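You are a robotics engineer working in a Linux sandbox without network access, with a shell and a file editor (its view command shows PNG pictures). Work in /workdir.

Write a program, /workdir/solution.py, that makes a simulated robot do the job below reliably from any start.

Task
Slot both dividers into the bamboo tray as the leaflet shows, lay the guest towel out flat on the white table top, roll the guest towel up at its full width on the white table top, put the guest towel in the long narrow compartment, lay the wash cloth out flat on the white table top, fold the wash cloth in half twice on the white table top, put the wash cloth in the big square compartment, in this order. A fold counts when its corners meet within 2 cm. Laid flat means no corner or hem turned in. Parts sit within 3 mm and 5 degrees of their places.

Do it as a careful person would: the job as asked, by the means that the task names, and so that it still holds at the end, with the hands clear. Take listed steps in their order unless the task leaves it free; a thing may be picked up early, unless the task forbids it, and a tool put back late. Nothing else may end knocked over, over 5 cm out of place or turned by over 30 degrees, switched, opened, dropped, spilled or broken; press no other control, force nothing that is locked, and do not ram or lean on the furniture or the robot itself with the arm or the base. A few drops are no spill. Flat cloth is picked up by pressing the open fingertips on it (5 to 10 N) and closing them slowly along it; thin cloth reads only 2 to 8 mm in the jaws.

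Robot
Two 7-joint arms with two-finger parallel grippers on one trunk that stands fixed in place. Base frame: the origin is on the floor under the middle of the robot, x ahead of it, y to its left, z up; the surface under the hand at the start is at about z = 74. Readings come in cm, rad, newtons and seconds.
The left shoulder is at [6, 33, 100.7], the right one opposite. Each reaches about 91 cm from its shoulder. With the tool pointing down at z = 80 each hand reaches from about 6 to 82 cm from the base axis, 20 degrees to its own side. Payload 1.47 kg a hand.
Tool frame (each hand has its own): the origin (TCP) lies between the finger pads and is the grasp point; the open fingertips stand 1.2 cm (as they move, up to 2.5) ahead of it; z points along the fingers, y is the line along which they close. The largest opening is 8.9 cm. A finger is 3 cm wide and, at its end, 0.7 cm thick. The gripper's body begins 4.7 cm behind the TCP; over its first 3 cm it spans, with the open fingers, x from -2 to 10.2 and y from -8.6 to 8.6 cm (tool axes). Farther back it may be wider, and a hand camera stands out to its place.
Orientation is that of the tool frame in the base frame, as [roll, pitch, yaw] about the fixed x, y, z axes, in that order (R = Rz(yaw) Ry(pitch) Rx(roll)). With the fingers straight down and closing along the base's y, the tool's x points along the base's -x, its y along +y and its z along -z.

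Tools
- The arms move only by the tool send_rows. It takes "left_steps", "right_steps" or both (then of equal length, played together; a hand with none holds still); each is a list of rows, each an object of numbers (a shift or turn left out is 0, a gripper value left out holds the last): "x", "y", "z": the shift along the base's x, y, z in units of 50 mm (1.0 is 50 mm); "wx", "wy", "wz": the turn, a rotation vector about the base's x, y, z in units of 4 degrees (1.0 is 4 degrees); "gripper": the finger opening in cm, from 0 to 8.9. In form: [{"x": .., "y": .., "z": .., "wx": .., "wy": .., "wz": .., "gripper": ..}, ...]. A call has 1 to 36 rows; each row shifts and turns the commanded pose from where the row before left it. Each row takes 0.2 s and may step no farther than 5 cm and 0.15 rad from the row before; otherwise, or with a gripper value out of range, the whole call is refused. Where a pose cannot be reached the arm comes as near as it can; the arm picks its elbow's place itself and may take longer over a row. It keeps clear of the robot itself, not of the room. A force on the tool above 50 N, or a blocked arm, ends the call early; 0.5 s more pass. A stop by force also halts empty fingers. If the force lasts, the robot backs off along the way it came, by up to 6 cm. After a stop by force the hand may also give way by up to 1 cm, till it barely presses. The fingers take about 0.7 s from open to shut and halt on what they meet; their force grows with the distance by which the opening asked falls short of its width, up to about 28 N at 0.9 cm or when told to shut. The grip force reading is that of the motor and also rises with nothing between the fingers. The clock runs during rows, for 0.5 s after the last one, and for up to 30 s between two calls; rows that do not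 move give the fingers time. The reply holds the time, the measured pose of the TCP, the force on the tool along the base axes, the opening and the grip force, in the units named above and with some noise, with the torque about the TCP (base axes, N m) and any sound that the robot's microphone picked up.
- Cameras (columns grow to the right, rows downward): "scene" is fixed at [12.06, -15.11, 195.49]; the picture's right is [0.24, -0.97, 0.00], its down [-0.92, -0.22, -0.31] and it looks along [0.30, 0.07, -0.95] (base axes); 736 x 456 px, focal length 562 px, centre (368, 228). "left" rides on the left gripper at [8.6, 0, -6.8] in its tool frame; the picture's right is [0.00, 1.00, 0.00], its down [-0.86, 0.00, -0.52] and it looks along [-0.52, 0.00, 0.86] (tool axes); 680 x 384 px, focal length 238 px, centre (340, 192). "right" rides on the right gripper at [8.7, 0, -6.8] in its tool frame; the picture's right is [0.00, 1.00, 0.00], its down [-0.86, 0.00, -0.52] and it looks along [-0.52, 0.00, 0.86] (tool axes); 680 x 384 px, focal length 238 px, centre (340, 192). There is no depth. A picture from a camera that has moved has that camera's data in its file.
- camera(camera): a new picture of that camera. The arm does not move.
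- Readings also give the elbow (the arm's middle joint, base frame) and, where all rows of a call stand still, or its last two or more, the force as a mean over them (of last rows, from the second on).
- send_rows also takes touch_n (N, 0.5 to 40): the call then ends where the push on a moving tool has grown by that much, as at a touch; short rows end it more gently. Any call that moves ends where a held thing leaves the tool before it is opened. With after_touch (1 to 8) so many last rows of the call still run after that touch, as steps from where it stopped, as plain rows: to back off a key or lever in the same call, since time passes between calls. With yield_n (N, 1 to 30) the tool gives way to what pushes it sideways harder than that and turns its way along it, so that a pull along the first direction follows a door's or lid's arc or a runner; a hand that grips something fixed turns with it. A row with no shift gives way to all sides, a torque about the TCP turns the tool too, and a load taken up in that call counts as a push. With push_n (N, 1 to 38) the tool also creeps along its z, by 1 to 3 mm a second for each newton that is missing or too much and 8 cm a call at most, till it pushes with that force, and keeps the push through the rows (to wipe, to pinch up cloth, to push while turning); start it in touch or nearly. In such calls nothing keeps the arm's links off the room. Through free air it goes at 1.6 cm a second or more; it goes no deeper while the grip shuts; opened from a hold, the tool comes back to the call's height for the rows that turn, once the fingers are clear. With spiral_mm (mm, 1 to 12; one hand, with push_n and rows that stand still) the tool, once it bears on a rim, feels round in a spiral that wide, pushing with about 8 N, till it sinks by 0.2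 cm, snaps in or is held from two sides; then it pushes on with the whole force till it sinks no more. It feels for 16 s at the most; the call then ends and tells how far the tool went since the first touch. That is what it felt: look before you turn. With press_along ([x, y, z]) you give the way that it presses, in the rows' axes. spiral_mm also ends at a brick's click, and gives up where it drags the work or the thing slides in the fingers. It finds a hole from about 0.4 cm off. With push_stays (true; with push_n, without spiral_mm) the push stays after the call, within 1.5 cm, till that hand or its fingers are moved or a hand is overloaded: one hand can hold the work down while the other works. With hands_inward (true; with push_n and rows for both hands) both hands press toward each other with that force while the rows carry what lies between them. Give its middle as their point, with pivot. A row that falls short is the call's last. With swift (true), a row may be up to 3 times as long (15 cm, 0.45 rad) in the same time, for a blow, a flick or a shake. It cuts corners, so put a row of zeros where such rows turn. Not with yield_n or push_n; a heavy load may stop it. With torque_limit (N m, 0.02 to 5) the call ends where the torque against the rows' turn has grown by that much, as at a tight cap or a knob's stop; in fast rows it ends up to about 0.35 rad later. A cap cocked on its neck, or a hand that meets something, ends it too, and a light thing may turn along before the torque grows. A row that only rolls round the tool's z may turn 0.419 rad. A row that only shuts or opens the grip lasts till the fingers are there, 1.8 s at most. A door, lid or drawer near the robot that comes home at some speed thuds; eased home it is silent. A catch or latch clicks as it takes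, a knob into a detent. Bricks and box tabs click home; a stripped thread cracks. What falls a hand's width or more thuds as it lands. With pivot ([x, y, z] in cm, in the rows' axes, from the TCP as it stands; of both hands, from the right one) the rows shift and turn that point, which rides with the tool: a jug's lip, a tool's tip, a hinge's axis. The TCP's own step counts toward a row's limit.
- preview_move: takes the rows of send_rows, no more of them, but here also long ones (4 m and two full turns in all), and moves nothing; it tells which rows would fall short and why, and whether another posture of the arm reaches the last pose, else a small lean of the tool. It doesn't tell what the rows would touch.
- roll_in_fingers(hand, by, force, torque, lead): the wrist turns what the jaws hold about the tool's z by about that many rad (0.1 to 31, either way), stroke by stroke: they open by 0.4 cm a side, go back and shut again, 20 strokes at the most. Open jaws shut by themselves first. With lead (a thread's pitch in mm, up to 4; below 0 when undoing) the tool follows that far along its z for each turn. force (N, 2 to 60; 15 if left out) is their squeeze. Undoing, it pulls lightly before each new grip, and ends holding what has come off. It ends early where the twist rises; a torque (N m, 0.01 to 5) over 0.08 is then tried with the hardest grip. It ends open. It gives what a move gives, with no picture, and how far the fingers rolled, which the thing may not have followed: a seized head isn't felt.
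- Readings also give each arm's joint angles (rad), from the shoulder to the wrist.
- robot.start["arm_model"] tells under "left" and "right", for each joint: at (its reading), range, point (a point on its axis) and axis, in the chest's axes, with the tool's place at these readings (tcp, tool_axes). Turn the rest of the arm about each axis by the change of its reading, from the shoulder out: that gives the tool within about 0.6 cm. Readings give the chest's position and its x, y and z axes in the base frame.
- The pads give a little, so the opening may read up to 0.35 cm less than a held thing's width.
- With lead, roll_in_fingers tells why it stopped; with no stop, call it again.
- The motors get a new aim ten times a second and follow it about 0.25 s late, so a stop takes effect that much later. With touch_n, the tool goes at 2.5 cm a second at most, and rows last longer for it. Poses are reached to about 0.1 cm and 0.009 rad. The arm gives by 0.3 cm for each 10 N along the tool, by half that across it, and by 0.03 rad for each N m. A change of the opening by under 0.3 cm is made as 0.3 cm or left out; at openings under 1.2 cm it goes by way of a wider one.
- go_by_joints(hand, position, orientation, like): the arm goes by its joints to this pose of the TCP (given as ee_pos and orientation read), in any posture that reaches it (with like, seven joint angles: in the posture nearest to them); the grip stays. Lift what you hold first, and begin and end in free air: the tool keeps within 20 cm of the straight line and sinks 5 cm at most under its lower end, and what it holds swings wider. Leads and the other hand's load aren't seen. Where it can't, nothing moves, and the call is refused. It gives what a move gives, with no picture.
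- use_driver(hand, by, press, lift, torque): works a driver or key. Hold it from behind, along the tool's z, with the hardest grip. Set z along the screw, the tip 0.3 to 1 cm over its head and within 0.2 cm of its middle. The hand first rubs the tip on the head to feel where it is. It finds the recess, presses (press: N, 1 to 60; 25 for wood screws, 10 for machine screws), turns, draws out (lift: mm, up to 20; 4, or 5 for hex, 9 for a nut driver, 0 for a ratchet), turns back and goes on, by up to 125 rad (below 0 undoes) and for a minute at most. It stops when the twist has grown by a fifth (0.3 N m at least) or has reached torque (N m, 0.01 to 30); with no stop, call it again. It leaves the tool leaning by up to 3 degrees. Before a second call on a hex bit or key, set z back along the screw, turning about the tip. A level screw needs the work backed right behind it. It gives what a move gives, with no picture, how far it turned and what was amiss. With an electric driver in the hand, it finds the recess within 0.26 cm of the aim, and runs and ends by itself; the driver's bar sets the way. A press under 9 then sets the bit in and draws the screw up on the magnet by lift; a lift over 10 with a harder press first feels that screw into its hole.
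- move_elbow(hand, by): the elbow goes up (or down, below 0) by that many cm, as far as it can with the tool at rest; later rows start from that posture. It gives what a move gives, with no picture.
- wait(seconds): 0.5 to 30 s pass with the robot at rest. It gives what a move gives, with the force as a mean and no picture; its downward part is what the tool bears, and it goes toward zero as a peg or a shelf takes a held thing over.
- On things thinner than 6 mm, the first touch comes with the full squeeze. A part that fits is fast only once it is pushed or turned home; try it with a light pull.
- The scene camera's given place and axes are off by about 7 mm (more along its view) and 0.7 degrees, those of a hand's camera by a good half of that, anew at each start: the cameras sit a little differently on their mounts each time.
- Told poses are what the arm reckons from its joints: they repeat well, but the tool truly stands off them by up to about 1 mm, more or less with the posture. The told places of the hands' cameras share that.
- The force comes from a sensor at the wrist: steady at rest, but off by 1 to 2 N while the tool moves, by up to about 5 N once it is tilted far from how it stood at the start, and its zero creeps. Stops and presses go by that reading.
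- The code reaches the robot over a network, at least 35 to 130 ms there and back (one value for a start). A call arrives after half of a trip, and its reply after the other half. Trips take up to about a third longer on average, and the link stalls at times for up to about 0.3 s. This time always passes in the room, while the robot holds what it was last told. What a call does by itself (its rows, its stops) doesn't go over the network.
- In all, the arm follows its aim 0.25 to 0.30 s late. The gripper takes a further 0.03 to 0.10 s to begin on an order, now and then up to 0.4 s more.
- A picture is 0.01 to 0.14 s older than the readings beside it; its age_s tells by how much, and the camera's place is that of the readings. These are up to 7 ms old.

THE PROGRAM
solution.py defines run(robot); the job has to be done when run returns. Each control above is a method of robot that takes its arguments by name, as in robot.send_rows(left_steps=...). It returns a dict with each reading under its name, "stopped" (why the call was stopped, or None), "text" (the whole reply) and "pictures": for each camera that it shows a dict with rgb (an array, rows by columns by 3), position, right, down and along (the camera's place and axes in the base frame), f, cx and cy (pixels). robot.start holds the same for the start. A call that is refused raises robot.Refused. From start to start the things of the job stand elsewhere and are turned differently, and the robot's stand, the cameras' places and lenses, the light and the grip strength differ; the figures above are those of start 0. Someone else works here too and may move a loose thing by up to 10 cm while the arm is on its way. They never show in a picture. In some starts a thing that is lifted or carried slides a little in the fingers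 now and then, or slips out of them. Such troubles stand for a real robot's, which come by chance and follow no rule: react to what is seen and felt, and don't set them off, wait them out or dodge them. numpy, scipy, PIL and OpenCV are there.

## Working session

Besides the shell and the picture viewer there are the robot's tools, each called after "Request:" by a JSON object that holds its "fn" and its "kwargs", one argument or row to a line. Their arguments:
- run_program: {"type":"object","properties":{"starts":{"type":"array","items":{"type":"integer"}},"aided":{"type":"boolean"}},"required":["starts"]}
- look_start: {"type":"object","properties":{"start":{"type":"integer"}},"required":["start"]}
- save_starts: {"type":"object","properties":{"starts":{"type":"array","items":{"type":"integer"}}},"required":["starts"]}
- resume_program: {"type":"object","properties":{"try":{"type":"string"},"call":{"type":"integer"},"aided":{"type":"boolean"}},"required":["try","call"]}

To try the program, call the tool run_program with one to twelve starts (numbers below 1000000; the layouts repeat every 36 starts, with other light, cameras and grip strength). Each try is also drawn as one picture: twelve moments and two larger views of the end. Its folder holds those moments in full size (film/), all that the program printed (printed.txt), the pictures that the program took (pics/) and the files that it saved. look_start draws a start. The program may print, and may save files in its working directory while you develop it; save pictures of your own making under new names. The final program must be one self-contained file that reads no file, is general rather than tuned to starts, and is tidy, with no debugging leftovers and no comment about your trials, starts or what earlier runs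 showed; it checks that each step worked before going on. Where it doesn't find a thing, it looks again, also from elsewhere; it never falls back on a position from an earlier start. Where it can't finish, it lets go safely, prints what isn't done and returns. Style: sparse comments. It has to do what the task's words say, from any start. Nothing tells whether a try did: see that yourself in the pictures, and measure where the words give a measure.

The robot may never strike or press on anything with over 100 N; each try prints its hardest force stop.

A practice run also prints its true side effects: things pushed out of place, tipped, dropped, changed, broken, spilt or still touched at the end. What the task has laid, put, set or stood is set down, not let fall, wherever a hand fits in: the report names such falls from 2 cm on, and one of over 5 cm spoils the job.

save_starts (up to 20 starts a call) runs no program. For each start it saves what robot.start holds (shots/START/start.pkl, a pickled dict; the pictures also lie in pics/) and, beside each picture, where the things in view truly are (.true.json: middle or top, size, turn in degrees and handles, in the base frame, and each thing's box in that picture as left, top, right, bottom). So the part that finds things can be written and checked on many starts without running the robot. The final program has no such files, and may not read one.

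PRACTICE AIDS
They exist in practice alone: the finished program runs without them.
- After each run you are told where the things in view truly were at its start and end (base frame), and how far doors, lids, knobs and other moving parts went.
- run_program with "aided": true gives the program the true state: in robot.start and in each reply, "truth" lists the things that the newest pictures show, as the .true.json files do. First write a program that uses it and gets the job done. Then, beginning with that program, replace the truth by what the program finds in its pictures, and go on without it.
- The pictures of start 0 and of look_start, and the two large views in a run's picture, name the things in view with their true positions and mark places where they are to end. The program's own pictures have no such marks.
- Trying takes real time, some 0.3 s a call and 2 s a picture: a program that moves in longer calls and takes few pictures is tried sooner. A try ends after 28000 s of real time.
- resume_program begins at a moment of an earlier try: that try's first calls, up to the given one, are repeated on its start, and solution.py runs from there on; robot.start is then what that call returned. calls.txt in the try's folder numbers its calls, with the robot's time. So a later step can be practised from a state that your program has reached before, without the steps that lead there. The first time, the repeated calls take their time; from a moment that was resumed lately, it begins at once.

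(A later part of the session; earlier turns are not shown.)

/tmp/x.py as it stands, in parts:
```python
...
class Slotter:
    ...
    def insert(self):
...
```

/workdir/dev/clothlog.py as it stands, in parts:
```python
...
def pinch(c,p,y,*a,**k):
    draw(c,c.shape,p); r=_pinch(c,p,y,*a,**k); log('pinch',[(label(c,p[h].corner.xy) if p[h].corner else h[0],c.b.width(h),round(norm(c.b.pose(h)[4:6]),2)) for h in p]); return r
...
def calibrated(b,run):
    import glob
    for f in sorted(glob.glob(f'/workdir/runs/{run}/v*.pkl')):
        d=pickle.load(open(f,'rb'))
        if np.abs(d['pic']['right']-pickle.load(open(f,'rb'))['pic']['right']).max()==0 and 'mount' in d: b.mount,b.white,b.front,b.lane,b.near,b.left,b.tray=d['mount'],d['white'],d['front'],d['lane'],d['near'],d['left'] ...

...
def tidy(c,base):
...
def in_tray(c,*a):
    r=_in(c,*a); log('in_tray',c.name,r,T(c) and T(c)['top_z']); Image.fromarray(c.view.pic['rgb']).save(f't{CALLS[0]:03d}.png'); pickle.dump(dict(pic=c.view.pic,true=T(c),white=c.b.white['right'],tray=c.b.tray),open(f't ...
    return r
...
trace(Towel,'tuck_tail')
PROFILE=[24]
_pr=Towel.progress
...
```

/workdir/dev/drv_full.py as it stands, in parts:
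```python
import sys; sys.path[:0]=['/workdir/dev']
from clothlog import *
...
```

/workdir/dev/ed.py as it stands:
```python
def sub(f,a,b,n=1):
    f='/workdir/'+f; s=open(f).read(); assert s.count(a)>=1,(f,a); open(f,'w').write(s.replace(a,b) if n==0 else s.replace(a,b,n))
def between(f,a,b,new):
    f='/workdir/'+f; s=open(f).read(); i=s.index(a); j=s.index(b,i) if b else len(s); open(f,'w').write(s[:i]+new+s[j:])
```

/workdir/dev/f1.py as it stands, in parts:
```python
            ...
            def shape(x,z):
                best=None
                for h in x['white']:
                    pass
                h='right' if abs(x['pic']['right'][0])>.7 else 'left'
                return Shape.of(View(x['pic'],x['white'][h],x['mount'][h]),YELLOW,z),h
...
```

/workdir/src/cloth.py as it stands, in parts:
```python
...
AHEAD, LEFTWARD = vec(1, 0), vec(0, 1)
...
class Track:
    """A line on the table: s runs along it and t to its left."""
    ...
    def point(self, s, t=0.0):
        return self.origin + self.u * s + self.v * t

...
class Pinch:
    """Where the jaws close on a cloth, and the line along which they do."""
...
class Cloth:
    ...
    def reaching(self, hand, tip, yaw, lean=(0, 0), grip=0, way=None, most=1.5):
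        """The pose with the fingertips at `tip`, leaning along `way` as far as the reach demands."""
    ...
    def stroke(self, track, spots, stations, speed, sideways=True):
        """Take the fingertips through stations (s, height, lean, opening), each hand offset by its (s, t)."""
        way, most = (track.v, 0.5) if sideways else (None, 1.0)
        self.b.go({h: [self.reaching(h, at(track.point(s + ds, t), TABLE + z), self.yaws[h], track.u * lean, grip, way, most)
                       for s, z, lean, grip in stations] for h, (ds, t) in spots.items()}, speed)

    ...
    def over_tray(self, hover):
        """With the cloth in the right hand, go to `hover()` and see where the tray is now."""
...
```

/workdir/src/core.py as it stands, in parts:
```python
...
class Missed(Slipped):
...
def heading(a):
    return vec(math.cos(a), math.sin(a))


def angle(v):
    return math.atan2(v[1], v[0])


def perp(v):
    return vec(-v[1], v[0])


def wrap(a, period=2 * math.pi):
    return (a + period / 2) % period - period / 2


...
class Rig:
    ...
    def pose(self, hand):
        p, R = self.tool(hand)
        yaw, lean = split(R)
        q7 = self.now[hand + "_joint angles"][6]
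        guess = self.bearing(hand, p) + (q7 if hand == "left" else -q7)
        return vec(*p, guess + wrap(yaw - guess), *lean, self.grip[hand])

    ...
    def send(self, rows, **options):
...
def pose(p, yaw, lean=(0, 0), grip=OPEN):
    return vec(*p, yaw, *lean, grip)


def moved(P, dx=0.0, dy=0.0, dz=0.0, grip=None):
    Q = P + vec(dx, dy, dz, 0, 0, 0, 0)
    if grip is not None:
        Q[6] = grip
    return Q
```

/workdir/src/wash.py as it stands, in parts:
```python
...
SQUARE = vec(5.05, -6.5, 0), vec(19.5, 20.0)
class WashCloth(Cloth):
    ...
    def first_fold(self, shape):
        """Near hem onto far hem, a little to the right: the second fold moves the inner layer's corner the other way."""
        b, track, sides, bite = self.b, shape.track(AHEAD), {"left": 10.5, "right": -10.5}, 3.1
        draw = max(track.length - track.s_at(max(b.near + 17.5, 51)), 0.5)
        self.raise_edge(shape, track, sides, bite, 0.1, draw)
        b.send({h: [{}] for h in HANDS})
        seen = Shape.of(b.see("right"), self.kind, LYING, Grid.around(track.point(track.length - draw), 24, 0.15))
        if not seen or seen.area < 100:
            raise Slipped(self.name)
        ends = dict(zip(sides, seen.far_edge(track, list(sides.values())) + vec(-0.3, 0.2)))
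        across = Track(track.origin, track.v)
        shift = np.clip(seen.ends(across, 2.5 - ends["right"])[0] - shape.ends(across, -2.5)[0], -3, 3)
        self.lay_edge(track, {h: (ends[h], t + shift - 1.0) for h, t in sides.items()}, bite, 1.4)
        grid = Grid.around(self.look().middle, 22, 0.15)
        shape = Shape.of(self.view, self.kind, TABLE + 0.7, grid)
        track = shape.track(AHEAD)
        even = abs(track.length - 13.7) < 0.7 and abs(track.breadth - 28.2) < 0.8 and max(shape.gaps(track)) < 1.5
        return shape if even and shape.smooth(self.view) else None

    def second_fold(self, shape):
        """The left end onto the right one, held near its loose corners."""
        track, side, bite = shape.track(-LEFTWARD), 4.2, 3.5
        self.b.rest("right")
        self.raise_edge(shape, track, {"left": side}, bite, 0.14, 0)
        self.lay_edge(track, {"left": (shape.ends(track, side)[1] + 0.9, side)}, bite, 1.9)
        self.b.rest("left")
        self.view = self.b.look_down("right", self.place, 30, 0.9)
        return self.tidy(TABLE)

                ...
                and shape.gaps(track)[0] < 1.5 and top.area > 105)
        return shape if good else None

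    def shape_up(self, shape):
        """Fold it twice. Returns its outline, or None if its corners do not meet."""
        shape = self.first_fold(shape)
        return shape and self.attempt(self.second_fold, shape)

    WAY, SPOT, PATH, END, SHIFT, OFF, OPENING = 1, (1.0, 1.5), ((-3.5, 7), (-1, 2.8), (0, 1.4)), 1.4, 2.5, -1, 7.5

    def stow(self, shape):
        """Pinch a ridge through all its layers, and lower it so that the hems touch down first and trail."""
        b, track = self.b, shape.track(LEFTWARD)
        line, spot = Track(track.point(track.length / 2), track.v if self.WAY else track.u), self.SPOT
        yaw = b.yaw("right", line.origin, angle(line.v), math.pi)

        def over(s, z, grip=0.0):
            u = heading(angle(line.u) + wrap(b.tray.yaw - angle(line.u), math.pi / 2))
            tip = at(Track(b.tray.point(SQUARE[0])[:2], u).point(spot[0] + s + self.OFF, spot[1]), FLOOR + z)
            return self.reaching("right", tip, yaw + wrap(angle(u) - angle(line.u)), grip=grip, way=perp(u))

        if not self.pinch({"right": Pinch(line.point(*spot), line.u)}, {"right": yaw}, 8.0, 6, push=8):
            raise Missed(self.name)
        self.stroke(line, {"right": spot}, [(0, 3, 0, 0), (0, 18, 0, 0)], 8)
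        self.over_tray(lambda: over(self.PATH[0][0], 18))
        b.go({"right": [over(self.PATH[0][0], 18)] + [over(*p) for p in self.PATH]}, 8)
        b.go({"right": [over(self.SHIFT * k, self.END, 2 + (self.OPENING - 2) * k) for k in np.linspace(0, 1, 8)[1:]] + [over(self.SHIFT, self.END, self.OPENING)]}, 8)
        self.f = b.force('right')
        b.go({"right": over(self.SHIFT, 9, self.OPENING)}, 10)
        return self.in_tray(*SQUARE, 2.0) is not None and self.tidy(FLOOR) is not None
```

```bash
cd /workdir; cp -r src dev/src_066; cat > /tmp/e.py <<'EOF'
import sys; sys.path.insert(0,'/workdir/dev')
from ed import *
f='src/wash.py'
sub(f,'"right": -10.5}, 3.1','"right": -10.5}, 3.5')
sub(f,'t + shift - 1.0)','t + shift - 1.2)')
sub(f,'[1] + 0.9, side)','[1] + 1.15, side)')
s=open('/workdir/'+f).read()
i=s.index('    WAY, SPOT')
s=s[:i]+'''    def stow(self, shape):
        """Pinch a ridge through all its layers, lower it so that the hems trail, and press the ridge out again."""
        b, track = self.b, shape.track(LEFTWARD)
        line, spot = Track(track.point(track.length / 2), track.v), (1.5, 1.0)
        yaw = b.yaw("right", line.origin, angle(line.v), math.pi)

        def over(s, z):
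            u = heading(angle(line.u) + wrap(b.tray.yaw - angle(line.u), math.pi / 2))
            tip = at(Track(b.tray.point(SQUARE[0])[:2], u).point(spot[0] + 0.5 + s, spot[1]), FLOOR + z)
            return self.reaching("right", tip, yaw + wrap(angle(u) - angle(line.u)), way=perp(u))

        if not self.pinch({"right": Pinch(line.point(*spot), line.u)}, {"right": yaw}, 8.0, 6, push=8):
            raise Missed(self.name)
        width, height = b.width("right"), self.tip("right")[2] - TABLE
        self.stroke(line, {"right": spot}, [(0, 3, 0, 0), (0, 18, 0, 0)], 8)
        self.over_tray(lambda: over(-8, 18))
        b.go({"right": [over(*p) for p in ((-8, 18), (-8, 8.5), (-5, 6.5), (-1.5, 3.5), (0, height + 0.3))]}, 8)
        b.send({"right": [{}] + [{"gripper": float(g)} for g in np.linspace(width, 8.5, 8)[1:]] + [{}]}, push_n=8)
        b.go({"right": moved(b.pose("right"), dz=8)}, 10)
        return self.in_tray(*SQUARE, 2.0) is not None and self.tidy(FLOOR) is not None
'''
open('/workdir/'+f,'w').write(s)
EOF
python3 /tmp/e.py; sed -i 's/^PROFILE=\[24\]/PROFILE=[0]/' dev/clothlog.py; cp dev/drv_full.py solution.py; python3 -c "
import sys; sys.path[:0]=['/workdir/dev','/workdir/src']
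import solution"
```

```text
(no output)
```

Request:
{"fn": "run_program", "kwargs": {
  "starts": [1300,1303,1306,1309,1312,1315,1318,1321,1324,1327,1330,1297],
  "aided": true
}}

```text
start 1300: the program ran to its end; ended at 270 s after 164 calls; force stops 0; side effects: none; picture: runs/067_start1300/film.png
truly, at the start (base frame, cm): bamboo tray middle [54.8, -59.0, 76.2], turned -75.0 degrees; long divider middle [67.0, -10.5, 76.9], turned -80.0 degrees; short divider middle [62.4, -11.3, 76.9], turned -80.0 degrees; guest towel middle [48.7, 22.0, 76.2], its own corners [[37.5, 18.1, 74.5], [51.7, 12.2, 76.8], [61.2, 11.9, 74.4], [40.8, 24.8, 78.7]], 28% lying open; white table top top [69.0, -15.0, 74.0], turned -90.0 degrees; long narrow compartment top [52.2, -49.3, 74.6], turned -75.0 degrees; wash cloth middle [76.2, 11.2, 76.0], its own corners [[81.3, -0.6, 74.3], [78.8, 12.7, 74.2], [79.7, 21.6, 74.3], [65.2, 7.1, 74.8]], 32% lying open; big square compartment top [49.9, -65.6, 74.6], turned -75.0 degrees
truly, at the end (base frame, cm): bamboo tray middle [54.8, -59.0, 76.2], turned -75.0 degrees; long divider middle [52.1, -25.7, 74.7], turned -50.0 degrees; short divider middle [62.4, -11.3, 76.9], turned -80.0 degrees; guest towel middle [48.7, 22.0, 76.2], its own corners [[37.5, 18.1, 74.5], [51.7, 12.2, 76.8], [61.2, 11.9, 74.4], [40.8, 24.8, 78.7]], 28% lying open; white table top top [69.0, -15.0, 74.0], turned -90.0 degrees; long narrow compartment top [52.2, -49.3, 74.6], turned -75.0 degrees; wash cloth middle [76.2, 11.2, 76.0], its own corners [[81.3, -0.6, 74.3], [78.8, 12.7, 74.2], [79.7, 21.6, 74.3], [65.2, 7.1, 74.8]], 32% lying open; big square compartment top [49.9, -65.6, 74.6], turned -75.0 degrees
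Stopped: the long divider is not in its slots. Not done: slotting the long divider; slotting the short divider; clearing a place for the towel; laying out, rolling and stowing the guest towel; laying out, folding and stowing the wash cloth

start 1303: the program ran to its end; ended at 1317 s after 546 calls; force stops 0; side effects: none; picture: runs/067_start1303/film.png
truly, at the start (base frame, cm): bamboo tray middle [53.9, -57.3, 76.2], turned 7.0 degrees; long divider middle [76.7, -18.9, 76.9], turned -79.0 degrees; short divider middle [72.2, -19.8, 76.9], turned -79.0 degrees; guest towel middle [47.7, 20.3, 76.2], its own corners [[37.2, 15.5, 74.5], [48.0, 10.8, 76.4], [61.0, 11.5, 74.5], [39.0, 22.7, 78.4]], 27% lying open; white table top top [69.0, -15.0, 74.0], turned -90.0 degrees; long narrow compartment top [43.9, -58.6, 74.6], turned 7.0 degrees; wash cloth middle [74.8, 13.0, 76.0], its own corners [[84.2, 3.5, 74.3], [76.3, 14.9, 74.3], [73.2, 24.1, 74.3], [67.2, 5.9, 74.8]], 31% lying open; big square compartment top [59.7, -63.1, 74.6], turned 7.0 degrees; divider rack middle [74.8, -20.0, 74.9], turned -79.0 degrees
truly, at the end (base frame, cm): bamboo tray middle [53.9, -57.5, 76.2], turned 8.0 degrees; long divider middle [49.4, -58.1, 77.1], turned 98.0 degrees; short divider middle [58.4, -53.1, 77.1], turned -173.0 degrees; guest towel middle [44.3, -58.7, 76.8], its own corners [[42.9, -71.9, 76.7], [42.7, -46.9, 75.4], [44.7, -48.6, 74.9], [49.6, -66.9, 74.9]], 20% lying open; white table top top [69.0, -15.0, 74.0], turned -90.0 degrees; long narrow compartment top [44.0, -58.8, 74.6], turned 8.0 degrees; wash cloth middle [60.8, -63.1, 76.0], its own corners [[68.0, -68.8, 76.6], [67.4, -68.7, 75.9], [66.9, -67.5,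 74.9], [68.3, -68.2, 77.0]], 26% lying open; big square compartment top [59.8, -63.3, 74.6], turned 8.0 degrees

start 1306: the program ran to its end; ended at 759 s after 338 calls; force stops 0; side effects: none; picture: runs/067_start1306/film.png
truly, at the start (base frame, cm): bamboo tray middle [53.6, -49.6, 76.2], turned -93.0 degrees; long divider middle [66.8, -11.7, 76.9], turned -85.0 degrees; short divider middle [62.2, -12.1, 76.9], turned -85.0 degrees; guest towel middle [42.9, 33.5, 76.1], its own corners [[31.4, 30.6, 74.5], [44.6, 26.2, 75.4], [53.5, 22.3, 74.8], [37.1, 38.6, 75.9]], 28% lying open; white table top top [64.0, -5.0, 74.0], turned -90.0 degrees; long narrow compartment top [54.1, -39.6, 74.6], turned -93.0 degrees; wash cloth middle [72.5, 20.6, 76.2], its own corners [[79.4, 9.0, 74.3], [74.7, 22.7, 74.2], [73.3, 30.8, 74.9], [65.2, 15.7, 74.7]], 29% lying open; big square compartment top [46.8, -54.3, 74.6], turned -93.0 degrees; divider rack middle [64.8, -12.7, 74.9], turned -85.0 degrees
truly, at the end (base frame, cm): bamboo tray middle [53.7, -49.7, 76.2], turned -93.0 degrees; long divider middle [54.0, -45.1, 77.1], turned -3.0 degrees; short divider middle [57.2, -54.8, 77.1], turned 87.0 degrees; guest towel middle [54.5, -39.6, 76.6], its own corners [[68.3, -42.4, 77.3], [42.8, -37.5, 76.4], [41.2, -34.6, 74.9], [66.8, -35.8, 74.9]], 21% lying open; white table top top [64.0, -5.0, 74.0], turned -90.0 degrees; long narrow compartment top [54.2, -39.7, 74.6], turned -93.0 degrees; wash cloth middle [47.5, -54.7, 76.0], its own corners [[53.6, -60.6, 76.5], [53.7, -61.4, 75.9], [52.9, -62.1, 75.4], [54.1, -60.6, 74.9]], 27% lying open; big square compartment top [46.9, -54.4, 74.6], turned -93.0 degrees

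start 1309: the program ran to its end; ended at 1051 s after 450 calls; force stops 1, the hardest at 50 N; side effects: none; picture: runs/067_start1309/film.png
truly, at the start (base frame, cm): bamboo tray middle [44.6, -59.5, 76.2], turned 160.0 degrees; long divider middle [55.1, -18.5, 76.9], turned -93.0 degrees; short divider middle [50.5, -18.3, 76.9], turned -93.0 degrees; guest towel middle [37.4, 24.9, 76.1], its own corners [[26.5, 23.3, 74.5], [39.3, 16.1, 74.3], [47.4, 12.3, 74.8], [29.0, 29.3, 79.8]], 29% lying open; long narrow compartment top [54.0, -63.0, 74.6], turned 160.0 degrees; wash cloth middle [64.8, 16.9, 75.9], its own corners [[71.9, 5.8, 74.3], [66.9, 18.5, 74.3], [64.8, 28.1, 74.3], [54.8, 10.6, 74.8]], 33% lying open; big square compartment top [42.1, -51.7, 74.6], turned 160.0 degrees; divider rack middle [52.9, -19.2, 74.9], turned -93.0 degrees
truly, at the end (base frame, cm): bamboo tray middle [44.7, -59.5, 76.2], turned 160.0 degrees; long divider middle [49.1, -61.1, 77.1], turned -110.0 degrees; short divider middle [38.8, -61.3, 77.1], turned 160.0 degrees; guest towel middle [54.6, -63.1, 76.7], its own corners [[57.8, -51.1, 76.0], [48.1, -72.8, 75.3], [45.8, -72.8, 75.8], [54.5, -51.0, 75.9]], 20% lying open; white table top top [59.0, -15.0, 74.0], turned -90.0 degrees; long narrow compartment top [54.2, -63.0, 74.6], turned 160.0 degrees; wash cloth middle [42.6, -51.8, 76.0], its own corners [[46.2, -59.3, 77.7], [47.5, -59.1, 75.0], [45.5, -60.9, 74.9], [46.5, -59.8, 76.0]], 27% lying open; big square compartment top [42.2, -51.6, 74.6], turned 160.0 degrees

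start 1312: the program ran to its end; ended at 1579 s after 650 calls; force stops 0; side effects: none; picture: runs/067_start1312/film.png
truly, at the start (base frame, cm): bamboo tray middle [42.2, -54.4, 76.2], turned 0.0 degrees; long divider middle [54.1, -16.9, 76.9], turned -101.0 degrees; short divider middle [49.6, -16.0, 76.9], turned -101.0 degrees; guest towel middle [38.3, 23.4, 76.1], its own corners [[27.1, 19.6, 74.4], [41.3, 13.3, 76.9], [51.3, 13.6, 74.6], [30.1, 26.5, 78.9]], 29% lying open; white table top top [59.0, -15.0, 74.0], turned -90.0 degrees; long narrow compartment top [32.2, -54.4, 74.6], turned 0.0 degrees; wash cloth middle [68.8, 13.2, 75.9], its own corners [[73.5, 1.1, 74.3], [71.2, 14.1, 74.3], [71.8, 24.3, 74.3], [57.5, 9.3, 74.8]], 34% lying open; big square compartment top [47.3, -60.9, 74.6], turned 0.0 degrees; divider rack middle [51.9, -17.2, 74.9], turned -101.0 degrees; leaflet middle [79.2, -59.8, 87.3], turned -95.0 degrees
truly, at the end (base frame, cm): bamboo tray middle [42.2, -54.5, 76.2], turned 0.0 degrees; long divider middle [37.5, -54.5, 77.1], turned 90.0 degrees; short divider middle [47.2, -50.7, 77.1], turned 180.0 degrees; guest towel middle [31.6, -54.8, 76.9], its own corners [[32.3, -67.5, 76.5], [32.9, -41.9, 76.4], [35.6, -42.1, 76.5], [34.7, -67.2, 76.8]], 19% lying open; white table top top [59.0, -15.0, 74.0], turned -90.0 degrees; wash cloth middle [48.4, -61.3, 76.2], its own corners [[53.8, -68.2, 75.2], [55.8, -66.9, 74.9], [54.0, -66.7, 76.7], [53.9, -68.2, 76.0]], 25% lying open; big square compartment top [47.2, -61.0, 74.6], turned 0.0 degrees
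Stopped: time cap. Not done: laying out, folding and stowing the wash cloth

start 1315: the program ran to its end; ended at 1289 s after 551 calls; force stops 1, the hardest at 50 N; side effects: none; picture: runs/067_start1315/film.png
truly, at the start (base frame, cm): bamboo tray middle [45.8, -53.0, 76.2], turned -4.0 degrees; long divider middle [67.1, -22.0, 76.9], turned -97.0 degrees; short divider middle [62.5, -21.4, 76.9], turned -97.0 degrees; guest towel middle [36.2, 20.9, 76.1], its own corners [[25.5, 16.3, 74.5], [40.0, 11.2, 76.9], [49.0, 11.9, 74.7], [27.7, 23.6, 78.4]], 29% lying open; white table top top [59.0, -15.0, 74.0], turned -90.0 degrees; long narrow compartment top [35.8, -52.3, 74.6], turned -4.0 degrees; wash cloth middle [64.7, 12.8, 76.0], its own corners [[72.7, 2.0, 74.3], [67.0, 14.9, 74.2], [65.6, 23.3, 74.6], [55.3, 7.7, 74.8]], 30% lying open; big square compartment top [50.4, -59.9, 74.6], turned -4.0 degrees; divider rack middle [64.9, -22.5, 74.9], turned -97.0 degrees
truly, at the end (base frame, cm): bamboo tray middle [45.8, -53.1, 76.2], turned -4.0 degrees; long divider middle [41.2, -52.7, 77.1], turned 86.0 degrees; short divider middle [51.1, -49.7, 77.1], turned 176.0 degrees; guest towel middle [35.6, -52.4, 76.9], its own corners [[32.5, -64.3, 78.6], [39.2, -41.7, 75.3], [37.4, -46.2, 74.9], [38.2, -64.8, 75.1]], 19% lying open; white table top top [59.0, -15.0, 74.0], turned -90.0 degrees; wash cloth middle [50.9, -60.1, 76.0], its own corners [[56.1, -68.0, 75.3], [57.3, -66.5, 74.9], [56.5, -66.4, 76.8], [56.5, -67.2, 76.3]], 26% lying open; big square compartment top [50.3, -59.9, 74.6], turned -4.0 degrees

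start 1318: the program ran to its end; ended at 1098 s after 460 calls; force stops 0; side effects: none; picture: runs/067_start1318/film.png
truly, at the start (base frame, cm): bamboo tray middle [51.4, -50.9, 76.2], turned 3.0 degrees; long divider middle [77.6, -14.1, 76.5], turned 86.0 degrees; short divider middle [61.6, -17.9, 76.9], turned -112.0 degrees; guest towel middle [43.4, 24.2, 76.2], its own corners [[32.5, 20.1, 74.5], [42.8, 14.6, 76.3], [56.6, 14.9, 74.5], [34.7, 26.4, 79.3]], 28% lying open; white table top top [64.0, -15.0, 74.0], turned -90.0 degrees; long narrow compartment top [41.3, -51.4, 74.6], turned 3.0 degrees; wash cloth middle [71.6, 15.8, 75.9], its own corners [[78.6, 4.5, 74.3], [73.8, 17.3, 74.3], [71.9, 26.9, 74.3], [61.3, 10.7, 74.8]], 32% lying open; big square compartment top [56.8, -57.1, 74.6], turned 3.0 degrees; divider rack middle [63.6, -19.5, 74.9], turned -112.0 degrees
truly, at the end (base frame, cm): bamboo tray middle [51.5, -50.9, 76.2], turned 3.0 degrees; long divider middle [46.9, -51.1, 77.1], turned 93.0 degrees; short divider middle [56.3, -46.8, 77.1], turned -177.0 degrees; guest towel middle [41.3, -51.6, 77.2], its own corners [[40.3, -57.8, 74.9], [41.5, -44.9, 74.8], [42.6, -39.6, 75.4], [38.7, -63.0, 77.5]], 17% lying open; white table top top [64.0, -15.0, 74.0], turned -90.0 degrees; wash cloth middle [57.0, -57.1, 75.9], its own corners [[63.8, -62.3, 76.6], [63.6, -63.6, 75.9], [63.7, -63.5, 75.3], [63.5, -62.3, 74.9]], 26% lying open; big square compartment top [56.9, -57.1, 74.6], turned 3.0 degrees

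start 1321: the program ran to its end; ended at 1545 s after 641 calls; force stops 0; side effects: none; picture: runs/067_start1321/film.png
truly, at the start (base frame, cm): bamboo tray middle [52.4, -50.3, 76.2], turned 7.0 degrees; long divider middle [65.4, -14.2, 76.9], turned -67.0 degrees; short divider middle [61.1, -16.0, 76.9], turned -67.0 degrees; guest towel middle [42.8, 27.0, 76.2], its own corners [[31.6, 23.2, 74.4], [43.7, 17.2, 77.5], [55.6, 16.8, 74.4], [34.6, 30.3, 79.1]], 29% lying open; white table top top [64.0, -10.0, 74.0], turned -90.0 degrees; long narrow compartment top [42.4, -51.4, 74.6], turned 7.0 degrees; wash cloth middle [71.7, 18.9, 76.1], its own corners [[78.3, 7.2, 74.3], [73.8, 21.0, 74.2], [72.5, 29.1, 74.9], [64.2, 13.9, 74.8]], 29% lying open; big square compartment top [58.2, -56.2, 74.6], turned 7.0 degrees
truly, at the end (base frame, cm): bamboo tray middle [52.4, -50.4, 76.2], turned 7.0 degrees; long divider middle [47.8, -51.0, 77.1], turned 97.0 degrees; short divider middle [56.9, -46.1, 77.1], turned -173.0 degrees; guest towel middle [42.3, -51.8, 76.6], its own corners [[38.7, -39.1, 77.8], [43.6, -63.9, 77.0], [47.3, -64.5, 75.6], [43.6, -39.0, 74.9]], 21% lying open; white table top top [64.0, -10.0, 74.0], turned -90.0 degrees; long narrow compartment top [42.4, -51.6, 74.6], turned 7.0 degrees; wash cloth middle [58.8, -56.6, 76.0], its own corners [[65.2, -63.0, 75.3], [65.7, -61.7, 75.0], [65.3, -61.6, 76.8], [65.3, -63.2, 75.8]], 25% lying open; big square compartment top [58.2, -56.3, 74.6], turned 7.0 degrees

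start 1324: the program ran to its end; ended at 761 s after 350 calls; force stops 0; side effects: none; picture: runs/067_start1324/film.png
truly, at the start (base frame, cm): bamboo tray middle [59.2, -64.5, 76.2], turned -89.0 degrees; long divider middle [68.7, -29.4, 76.9], turned -93.0 degrees; short divider middle [64.1, -29.1, 76.9], turned -93.0 degrees; guest towel middle [47.0, 15.9, 76.1], its own corners [[36.2, 11.0, 74.5], [50.2, 5.6, 77.1], [59.4, 7.1, 74.7], [40.1, 19.5, 76.4]], 28% lying open; white table top top [69.0, -20.0, 74.0], turned -90.0 degrees; long narrow compartment top [59.0, -54.4, 74.6], turned -89.0 degrees; wash cloth middle [76.2, 13.7, 75.9], its own corners [[86.8, 5.0, 74.3], [77.9, 16.0, 74.2], [74.1, 24.6, 74.3], [68.1, 5.5, 74.8]], 33% lying open; big square compartment top [52.8, -69.6, 74.6], turned -89.0 degrees
truly, at the end (base frame, cm): bamboo tray middle [59.4, -64.5, 76.2], turned -89.0 degrees; long divider middle [59.3, -59.9, 77.1], turned 1.0 degrees; short divider middle [63.2, -69.4, 77.1], turned 91.0 degrees; guest towel middle [59.6, -54.8, 77.1], its own corners [[72.3, -56.5, 77.2], [50.1, -53.8, 75.0], [53.5, -50.1, 74.9], [69.7, -49.8, 74.9]], 18% lying open; white table top top [69.0, -20.0, 74.0], turned -90.0 degrees; wash cloth middle [53.4, -69.7, 75.8], its own corners [[60.0, -74.9, 76.6], [59.9, -76.4, 75.9], [59.6, -76.7, 75.4], [60.0, -75.4, 75.0]], 27% lying open; big square compartment top [53.0, -69.7, 74.6], turned -89.0 degrees

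start 1327: the program ran to its end; ended at 739 s after 335 calls; force stops 0; side effects: none; picture: runs/067_start1327/film.png
truly, at the start (base frame, cm): bamboo tray middle [57.5, -51.4, 76.2], turned 0.0 degrees; long divider middle [70.6, -12.8, 76.9], turned -75.0 degrees; short divider middle [66.1, -14.0, 76.9], turned -75.0 degrees; guest towel middle [46.8, 23.1, 76.2], its own corners [[35.7, 18.8, 74.4], [50.2, 15.5, 75.2], [60.9, 14.0, 74.4], [38.4, 25.4, 78.8]], 27% lying open; white table top top [69.0, -10.0, 74.0], turned -90.0 degrees; long narrow compartment top [47.5, -51.4, 74.6], turned 0.0 degrees; wash cloth middle [71.5, 21.7, 76.0], its own corners [[78.3, 10.2, 74.3], [73.3, 23.3, 74.3], [70.5, 32.9, 74.3], [62.7, 16.4, 74.8]], 31% lying open; big square compartment top [62.6, -58.0, 74.6], turned 0.0 degrees; divider rack middle [68.7, -14.1, 74.9], turned -75.0 degrees; leaflet middle [92.4, -41.9, 87.3], turned -91.0 degrees
truly, at the end (base frame, cm): bamboo tray middle [57.6, -51.5, 76.2], turned 0.0 degrees; long divider middle [53.0, -51.6, 77.1], turned 90.0 degrees; short divider middle [62.7, -47.9, 77.1], turned 180.0 degrees; guest towel middle [47.7, -51.5, 76.9], its own corners [[47.4, -64.1, 76.0], [44.8, -41.7, 75.5], [50.8, -48.6, 74.9], [48.1, -59.0, 74.8]], 19% lying open; white table top top [69.0, -10.0, 74.0], turned -90.0 degrees; long narrow compartment top [47.5, -51.5, 74.6], turned 0.0 degrees; wash cloth middle [63.2, -58.2, 75.8], its own corners [[69.3, -63.8, 76.6], [69.1, -65.5, 75.7], [68.9, -65.4, 75.2], [70.2, -63.6, 74.9]], 26% lying open; big square compartment top [62.6, -58.1, 74.6], turned 0.0 degrees

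start 1330: the program ran to its end; ended at 749 s after 340 calls; force stops 0; side effects: none; picture: runs/067_start1330/film.png
truly, at the start (base frame, cm): bamboo tray middle [51.0, -55.0, 76.2], turned -178.0 degrees; long divider middle [73.8, -11.7, 76.9], turned -67.0 degrees; short divider middle [69.5, -13.5, 76.9], turned -67.0 degrees; guest towel middle [41.8, 21.0, 76.2], its own corners [[30.3, 17.7, 74.5], [42.3, 11.7, 76.3], [53.7, 10.9, 74.6], [33.4, 24.0, 79.0]], 29% lying open; white table top top [64.0, -10.0, 74.0], turned -90.0 degrees; long narrow compartment top [61.1, -54.6, 74.6], turned -178.0 degrees; wash cloth middle [70.7, 17.1, 76.1], its own corners [[73.2, 4.1, 74.3], [73.4, 17.7, 74.3], [75.0, 27.4, 74.3], [61.0, 16.9, 74.7]], 30% lying open; big square compartment top [45.8, -48.7, 74.6], turned -178.0 degrees; divider rack middle [72.1, -13.2, 74.9], turned -67.0 degrees
truly, at the end (base frame, cm): bamboo tray middle [51.0, -55.1, 76.2], turned -178.0 degrees; long divider middle [55.6, -54.9, 77.1], turned -88.0 degrees; short divider middle [46.2, -59.1, 77.1], turned -178.0 degrees; guest towel middle [60.9, -54.9, 77.1], its own corners [[60.0, -67.1, 76.6], [62.0, -42.8, 77.0], [61.6, -41.7, 78.7], [60.9, -67.5, 79.1]], 17% lying open; white table top top [64.0, -10.0, 74.0], turned -90.0 degrees; wash cloth middle [46.1, -49.2, 75.9], its own corners [[52.9, -55.7, 75.2], [53.0, -54.2, 74.9], [52.7, -55.1, 76.9], [52.8, -55.7, 76.3]], 25% lying open; big square compartment top [45.7, -48.8, 74.6], turned -178.0 degrees

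start 1297: the program ran to its end; ended at 854 s after 369 calls; force stops 0; side effects: none; picture: runs/067_start1297/film.png
truly, at the start (base frame, cm): bamboo tray middle [58.3, -48.7, 76.2], turned -2.0 degrees; long divider middle [71.5, -9.7, 76.9], turned -68.0 degrees; short divider middle [67.3, -11.4, 76.9], turned -68.0 degrees; guest towel middle [52.1, 16.9, 76.2], its own corners [[41.8, 11.4, 74.4], [54.3, 6.8, 77.1], [65.0, 8.3, 74.9], [43.2, 19.4, 78.3]], 28% lying open; white table top top [74.0, -15.0, 74.0], turned -90.0 degrees; long narrow compartment top [48.3, -48.4, 74.6], turned -2.0 degrees; wash cloth middle [84.6, 14.7, 75.9], its own corners [[87.4, 1.5, 74.3], [87.5, 15.5, 74.2], [90.4, 24.0, 74.3], [73.0, 12.7, 74.8]], 33% lying open; big square compartment top [63.2, -55.4, 74.6], turned -2.0 degrees; divider rack middle [69.9, -11.1, 74.9], turned -68.0 degrees
truly, at the end (base frame, cm): bamboo tray middle [58.4, -48.9, 76.2], turned -2.0 degrees; long divider middle [53.8, -48.8, 77.1], turned 88.0 degrees; short divider middle [63.6, -45.4, 77.1], turned 178.0 degrees; guest towel middle [48.1, -49.2, 76.7], its own corners [[46.5, -61.7, 76.6], [47.5, -36.6, 76.8], [53.2, -36.4, 75.1], [52.3, -61.0, 74.9]], 20% lying open; white table top top [74.0, -15.0, 74.0], turned -90.0 degrees; long narrow compartment top [48.4, -48.6, 74.6], turned -2.0 degrees; wash cloth middle [63.6, -55.6, 76.0], its own corners [[69.9, -62.6, 76.4], [69.5, -62.0, 75.6], [68.9, -61.2, 74.9], [70.2, -62.0, 76.7]], 25% lying open; big square compartment top [63.2, -55.6, 74.6], turned -2.0 degrees
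```

```bash
cd /workdir; cat dev/lg.sh; W=200 dev/lg.sh 067 'FOLD1|TIDY|TRAY|EXC|STOP|LOST|flatten|in_tray|BADROLL|shape_up|stow' 1303 1306 1309 1312 1315 1318 1321 1324 1327 1330 1297
```

```text
#!/bin/bash
# lg.sh RUN pattern starts...
r=$1; p=$2; shift; shift
for s in "$@"; do echo "== $s"; egrep "$p" /workdir/runs/${r}_start$s/log.txt | sed 's/  */ /g; s/stopped in row//; s/the force on the tool changed by as much as was asked; the commanded pose now [a-z]*/TOUCH/; s/the commanded pose is now the measured one//; s/array//g; s/\[ /[/g; s/ \]/]/g; s/ -> None//' | cut -c1-${W:-200}; done
== 1303
[187 351s] flatten -> Shape 
[251 538s] shape_up -> Shape 
[264 568s] in_tray guest towel [8.91 26.04] 79.9
[264 568s] stow -> True 
[390 900s] flatten -> Shape 
[404 937s] FOLD1 True 13.5x28.2 gap0.5 [0.2 -1.4] [-0.3 -0.5]
[416 970s] TIDY False [15. 12.5 2.1 2.1 14.9 1.5 174.4] max 2.0 s[1.4 0.8 0. 1.9] t[1. 1. 0.6 0.]
[416 970s] shape_up 
[505 1211s] flatten -> Shape 
[519 1246s] FOLD1 True 13.6x28.5 gap0.9 [0.5 -2.2] [-0.5 -0.9]
[531 1281s] TIDY True [14. 13.2 0.4 0.5 14. 0.7 178.7] max 1.3 s[1.3 0. 0. 0.] t[0.2 0.6 0. 0.4]
[531 1281s] shape_up -> Shape 
[544 1313s] in_tray wash cloth [13.72 14.46] 78.0
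[544 1313s] TRAY True [14.3 12.8 0.6 0.9 13.9 0.7 163.7] max 1.7 s[1.5 0.2 0. 0.5] t[1.3 1. 0.4 0.]
[544 1313s] stow -> True 
== 1306
[66 100s] STOP {} out of reach (([53.2 , -56.95, 94.83]), ([0.1, 0.4, -0.1]))
[67 101s] STOP {} out of reach (([53.13, -56.96, 94.84]), ([-0.1, 0.6, -0.1]))
[70 103s] STOP {} out of reach (([53.27, -56.68, 95.93]), ([0.1, 0.4, -0.2]))
[176 313s] flatten -> Shape 
[237 496s] shape_up -> Shape 
[250 523s] in_tray guest towel [8.22 26.62] 79.9
[250 523s] stow -> True 
[297 653s] flatten -> Shape 
[311 688s] FOLD1 True 13.7x28.4 gap0.7 [-0.2 -1.7] [-0.1 -0.8]
[323 722s] TIDY True [14.4 12.6 1.5 1.5 14.3 1. 172.7] max 1.4 s[0.9 0. 0.7 1.4] t[0.2 0.5 0. 0.1]
[323 722s] shape_up -> Shape 
[336 754s] in_tray wash cloth [14.3 13.85] 78.3
[336 754s] TRAY True [14.6 12. 1.3 1.4 14.1 0.9 156.1] max 1.9 s[1.5 0. 0.7 1.5] t[0. 1.2 0.4 0.5]
[336 754s] stow -> True 
== 1309
[174 310s] flatten -> Shape 
[235 488s] shape_up -> Shape 
[248 518s] in_tray guest towel [8.76 25.5] 79.8
[248 518s] stow -> True 
[294 632s] flatten -> Shape 
[310 673s] FOLD1 True 13.8x28.4 gap0.9 [-0.3 -1.7] [-0.1 -1.6]
[322 708s] TIDY True [14.5 12.4 1.6 1.8 13.9 0.5 156.1] max 1.5 s[1.4 0. 0.1 1.1] t[0. 0.2 0.7 1.]
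[322 708s] shape_up -> Shape 
[335 739s] in_tray wash cloth [12.9 14.33] 79.3
[335 739s] TRAY False [14.4 10.8 3.1 3.6 13. 0.3 116.4] max 1.7 s[1.2 0. 0.3 1.] t[0.4 0.1 0. 1.4]
[335 739s] stow -> False 
[397 914s] flatten -> Shape 
[401 928s] STOP {'push_n': 6}  5 (left hand): the force on the tool passed its limit at 50 N (the readings are from after the (([36.97, 19.68, 76.73]), ([1.8, 0.4, 2.3])) (([37.87, -1.21, 76.74]), ([-
[409 946s] flatten -> Shape 
[423 981s] FOLD1 True 13.6x28.4 gap0.9 [0.5 -2.2] [-0.5 -1.4]
[435 1015s] TIDY True [14.4 12.3 1.7 1.8 14. 0.8 162.] max 1.9 s[1.5 0. 1.4 1.9] t[0.1 0.6 0. 0.7]
[435 1015s] shape_up -> Shape 
[448 1047s] in_tray wash cloth [14.24 14.12] 78.1
[448 1047s] TRAY True [14.4 12. 1.6 1.7 14.4 1.4 156.2] max 2.7 s[2.4 0. 1.4 1.7] t[0. 1.3 0.7 1.2]
[448 1047s] stow -> True 
== 1312
[173 300s] flatten -> Shape 
[234 484s] shape_up -> Shape 
[247 513s] in_tray guest towel [8.32 25.43] 80.4
[247 513s] stow -> True 
[295 626s] flatten -> Shape 
[309 661s] FOLD1 True 13.6x28.1 gap0.6 [-0.5 -1.4] [0.1 -1.]
[321 696s] TIDY True [14.1 11.9 1.8 1.9 13.9 0.5 151.7] max 1.6 s[1.2 0.2 0. 1.6] t[0. 0. 0.1 0.4]
[321 696s] shape_up -> Shape 
[334 728s] in_tray wash cloth [13.36 14.3] 79.0
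[334 728s] TRAY False [14.7 12. 1.7 4.4 13.6 0.3 119.7] max 1.9 s[1.3 0. 0. 1.] t[0. 0.1 0.1 1.7]
[334 728s] stow -> False 
[509 1189s] flatten -> Shape 
[523 1224s] FOLD1 True 13.7x28.1 gap0.5 [0.1 -0.8] [0. -0.7]
[535 1259s] TIDY True [14.3 11.9 2. 2. 14.4 0.8 162.5] max 1.9 s[1. 0.3 0. 1.8] t[0.6 0.5 0.4 0.]
[535 1259s] shape_up -> Shape 
[548 1292s] in_tray wash cloth [12.55 14.16] 79.1
[548 1292s] TRAY False [14.4 1.4 10.3 12.6 12.9 1.1 58.] max 2.5 s[2.4 0.4 0. 1.7] t[0. 1.1 0.9 0.6]
[548 1292s] stow -> False 
[609 1470s] flatten -> Shape 
[623 1507s] FOLD1 True 13.6x28.0 gap0.6 [0. -1.3] [-0.7 -0.5]
[635 1542s] TIDY True [14.1 11.9 1.7 1.7 14.7 1. 162.7] max 2.0 s[0.9 0.3 0. 1.8] t[0.6 1.3 0.8 0.]
[635 1542s] shape_up -> Shape 
[648 1575s] in_tray wash cloth [13.32 14.22] 78.7
[648 1575s] TRAY False [14.5 1. 11.6 13.7 13.6 1.3 68.4] max 2.4 s[1.2 0. 0. 1.5] t[0. 2. 1.9 1.8]
[648 1575s] stow -> False 
== 1315
[71 109s] STOP {} out of reach (([32.5 , -51.5 , 94.99]), ([-0.3, 0.5, 0.3]))
[72 110s] STOP {} out of reach (([32.51, -51.5 , 94.98]), ([0.1, 0.2, 0.6]))
[177 310s] flatten -> Shape 
[243 502s] shape_up -> Shape 
[256 531s] in_tray guest towel [8.97 25.16] 80.6
[256 531s] stow -> True 
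[300 642s] flatten -> Shape 
[304 656s] STOP {'push_n': 6}  5 (left hand): the force on the tool passed its limit at 50 N (the readings are from after the (([37.25, 13.81, 76.69]), ([1.3, 0.2, 3.5])) (([35.88, -6.84, 76.79]), ([0
[314 677s] flatten -> Shape 
[328 712s] FOLD1 False 13.9x28.6 gap1.3 [-0.1 -1.3] [-2. -1.1]
[328 712s] shape_up 
[428 974s] flatten -> Shape 
[442 1009s] FOLD1 False 13.7x28.9 gap1.6 [1.4 -2.3] [-0.9 -1.4]
[442 1009s] shape_up 
[510 1185s] flatten -> Shape 
[524 1220s] FOLD1 True 13.5x28.4 gap0.8 [0.4 -2.] [-0.5 -1.]
[536 1254s] TIDY True [14.5 12.5 1.6 1.7 14. 1. 169.2] max 1.5 s[1. 0. 0.7 1.5] t[0. 0.6 0.4 0.5]
[536 1254s] shape_up -> Shape 
[549 1285s] in_tray wash cloth [13.71 14.31] 78.8
[549 1285s] TRAY True [14.6 11.8 1.5 1.6 14. 0.8 153.7] max 1.9 s[1.6 0. 0.8 1.6] t[0. 1. 0.7 0.8]
[549 1285s] stow -> True 
== 1318
[172 298s] flatten -> Shape 
[239 490s] BADROLL 5 12.5
[297 663s] flatten -> Shape 
[364 856s] shape_up -> Shape 
[377 884s] in_tray guest towel [8.34 24.21] 80.9
[377 884s] stow -> True 
[419 984s] flatten -> Shape 
[433 1021s] FOLD1 True 13.6x28.3 gap0.8 [-0.8 -1.3] [-0.4 -1.2]
[445 1055s] TIDY True [14.2 12.2 1.7 1.7 13.9 0.8 163.5] max 1.3 s[1.2 0. 0.1 1.3] t[0. 0.4 0.7 0.2]
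[445 1055s] shape_up -> Shape 
[458 1093s] in_tray wash cloth [13.68 14.16] 77.7
[458 1093s] TRAY True [14.4 11.7 1.5 1.6 13.9 0.6 151.] max 1.3 s[1.3 0.1 0. 1.3] t[0.3 0.2 0.3 0.]
[458 1093s] stow -> True 
== 1321
[149 222s] STOP {} out of reach (([40.14, 34.96, 92.02]), ([-0.1, 0.5, 0.3])) (([50.75, 9.1 , 92.08]), ([-0.7, -0.1, -0.2]))
[150 223s] STOP {} out of reach (([40.29, 35.26, 89.35]), ([-0.3, 0.7, 0.4])) (([50.76, 9.1 , 91.95]), ([-0.3, -0.1, -0.3]))
[153 229s] STOP {} out of reach (([50.86, 9.06, 92.67]), ([-0.4, -0.4, 0.]))
[154 230s] STOP {} out of reach (([50.88, 9.02, 93.44]), ([-0.4, 0.6, 0.1]))
[160 244s] STOP {} out of reach (([40.18, 34.99, 92.05]), ([-0.4, 0.2, 0.6])) (([50.4 , 8.59, 92.16]), ([-0.3, 0.3, -0.1]))
[161 246s] STOP {} out of reach (([40.43, 35.26, 89.31]), ([-0.2, 0.4, 0.4])) (([50.57, 8.65, 91.94]), ([-0.4, 0. , 0.]))
[164 253s] STOP {} out of reach (([50.64, 8.58, 92.62]), ([-0.4, -0.1, -0.3]))
[165 254s] STOP {} out of reach (([50.75, 8.45, 93.3]), ([-0.3, 0.2, -0.2]))
[171 267s] STOP {} out of reach (([40.57, 35.18, 90.99]), ([0.1, 0.5, 0.3])) (([41.77, 11.5 , 91.55]), ([-0.3, 0. , -0.2]))
[172 268s] STOP {} out of reach (([40.65, 35.28, 87.78]), ([0.1, 0.4, 0.3])) (([41.81, 11.53, 91.47]), ([-0.5, -0.3, 0.]))
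[175 274s] STOP {} out of reach (([41.98, 11.43, 92.83]), ([-0.5, 0.1, -0.2]))
[176 275s] STOP {} out of reach (([42.08, 11.38, 94.24]), ([-0.3, -0.1, -0.1]))
[270 544s] STOP {} out of reach (([49.38, 6.56, 109.87]), ([-0.1, 0. , -0.1])) (([49.43, 13.13, 91.72]), ([-0.5, 1.1, 0.4]))
[271 544s] STOP {} out of reach (([49.32, 6.17, 109.86]), ([0. , -0.1, -0.2])) (([49.22, 13.64, 91.85]), ([-0.3, 1.1, 0.5]))
[330 712s] flatten -> Shape 
[393 891s] shape_up -> Shape 
[406 920s] in_tray guest towel [8.94 26.06] 79.6
[406 920s] stow -> True 
[467 1082s] flatten -> Shape 
[481 1118s] FOLD1 True 13.9x28.6 gap1.3 [1.2 -1.5] [-0.2 -0.9]
[493 1152s] TIDY True [14.4 13.4 0.7 1. 13.7 0.6 168.6] max 1.1 s[1.1 0.2 0. 0.5] t[0. 0.2 0.1 0.7]
[493 1152s] shape_up -> Shape 
[506 1185s] in_tray wash cloth [13.25 14.57] 79.2
[506 1185s] TRAY False [15. 13.1 1.3 3.1 13.3 0.7 124.] max 1.5 s[1.5 0.3 0. 1.3] t[0. 0.3 0.1 0.4]
[506 1185s] stow -> False 
[600 1439s] flatten -> Shape 
[614 1474s] FOLD1 True 13.5x28.0 gap0.6 [-0.2 -1.2] [-0.4 -0.7]
[626 1508s] TIDY True [14.1 11.9 1.6 1.6 14.5 1. 160.] max 1.7 s[1.1 0.3 0. 1.6] t[0.3 0.7 0.5 0.]
[626 1508s] shape_up -> Shape 
[639 1540s] in_tray wash cloth [13.81 14.05] 78.3
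[639 1540s] TRAY True [14.4 11.8 1.6 1.6 13.7 0.6 145.5] max 1.6 s[1.5 0.2 0. 1.6] t[0. 0.6 0.5 0.4]
[639 1540s] stow -> True 
== 1324
[197 345s] flatten -> Shape 
[267 548s] shape_up -> Shape 
[280 577s] in_tray guest towel [8.38 24.69] 81.0
[280 577s] stow -> True 
[309 654s] flatten -> Shape 
[323 688s] FOLD1 True 13.5x28.0 gap0.4 [-0.8 -1.] [0.2 -0.5]
[335 724s] TIDY True [14.1 11.9 1.8 1.8 14.4 1.1 161.3] max 1.9 s[0.9 0.4 0. 1.8] t[0.4 0.4 0.7 0.]
[335 724s] shape_up -> Shape 
[348 757s] in_tray wash cloth [14.04 13.98] 77.6
[348 757s] TRAY True [14.5 11.6 1.6 1.6 14.2 0.6 151.5] max 1.8 s[1.3 0. 0.3 1.8] t[0. 0.4 0.1 0.]
[348 757s] stow -> True 
== 1327
[175 308s] flatten -> Shape 
[237 500s] shape_up -> Shape 
[250 530s] in_tray guest towel [8.51 24.65] 80.5
[250 530s] stow -> True 
[294 632s] flatten -> Shape 
[308 667s] FOLD1 True 13.6x28.0 gap0.5 [-0.6 -1.4] [0. -0.7]
[320 702s] TIDY True [14.1 11.9 1.9 1.9 14.7 1. 163.3] max 2.0 s[0.8 0.2 0. 1.9] t[0.7 0.9 0.7 0.]
[320 702s] shape_up -> Shape 
[333 734s] in_tray wash cloth [14.08 14.03] 78.7
[333 734s] TRAY True [14.4 11.7 1.7 1.8 14.3 0.9 141.2] max 2.2 s[1.9 0.1 0. 1.7] t[0. 1.3 1. 0.9]
[333 734s] stow -> True 
== 1330
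[176 310s] flatten -> Shape 
[239 494s] shape_up -> Shape 
[252 523s] in_tray guest towel [7.76 25.36] 81.9
[252 523s] stow -> True 
[299 645s] flatten -> Shape 
[313 680s] FOLD1 True 13.7x28.3 gap0.7 [0.4 -2.3] [0. -0.8]
[325 712s] TIDY True [13.9 12.3 1.2 2.2 14.2 0.6 163.6] max 0.9 s[0.9 0. 0.1 0.4] t[0.3 0.2 0. 0.]
[325 712s] shape_up -> Shape 
[338 745s] in_tray wash cloth [13.93 14.4] 78.0
[338 745s] TRAY True [14.7 13.1 0.9 1.1 14.2 0.6 165.2] max 1.5 s[1.5 0. 0. 0.6] t[0. 0.1 0.2 0.3]
[338 745s] stow -> True 
== 1297
[208 412s] flatten -> Shape 
[270 599s] shape_up -> Shape 
[283 628s] in_tray guest towel [8.16 25.88] 79.7
[283 628s] stow -> True 
[328 747s] flatten -> Shape 
[342 783s] FOLD1 True 13.5x28.4 gap0.7 [0.2 -1.5] [-0.9 -0.6]
[354 818s] TIDY True [14.2 13.2 0.6 0.7 14.3 1.1 177.3] max 1.4 s[1.4 0.5 0. 0.3] t[0. 0.3 0.1 0.2]
[354 818s] shape_up -> Shape 
[367 850s] in_tray wash cloth [13.7 14.59] 78.2
[367 850s] TRAY True [14.4 13. 0.6 0.8 13.9 0.7 155.3] max 1.7 s[1.4 0.6 0. 0.6] t[1.3 0.7 0.3 0.]
[367 850s] stow -> True 
```

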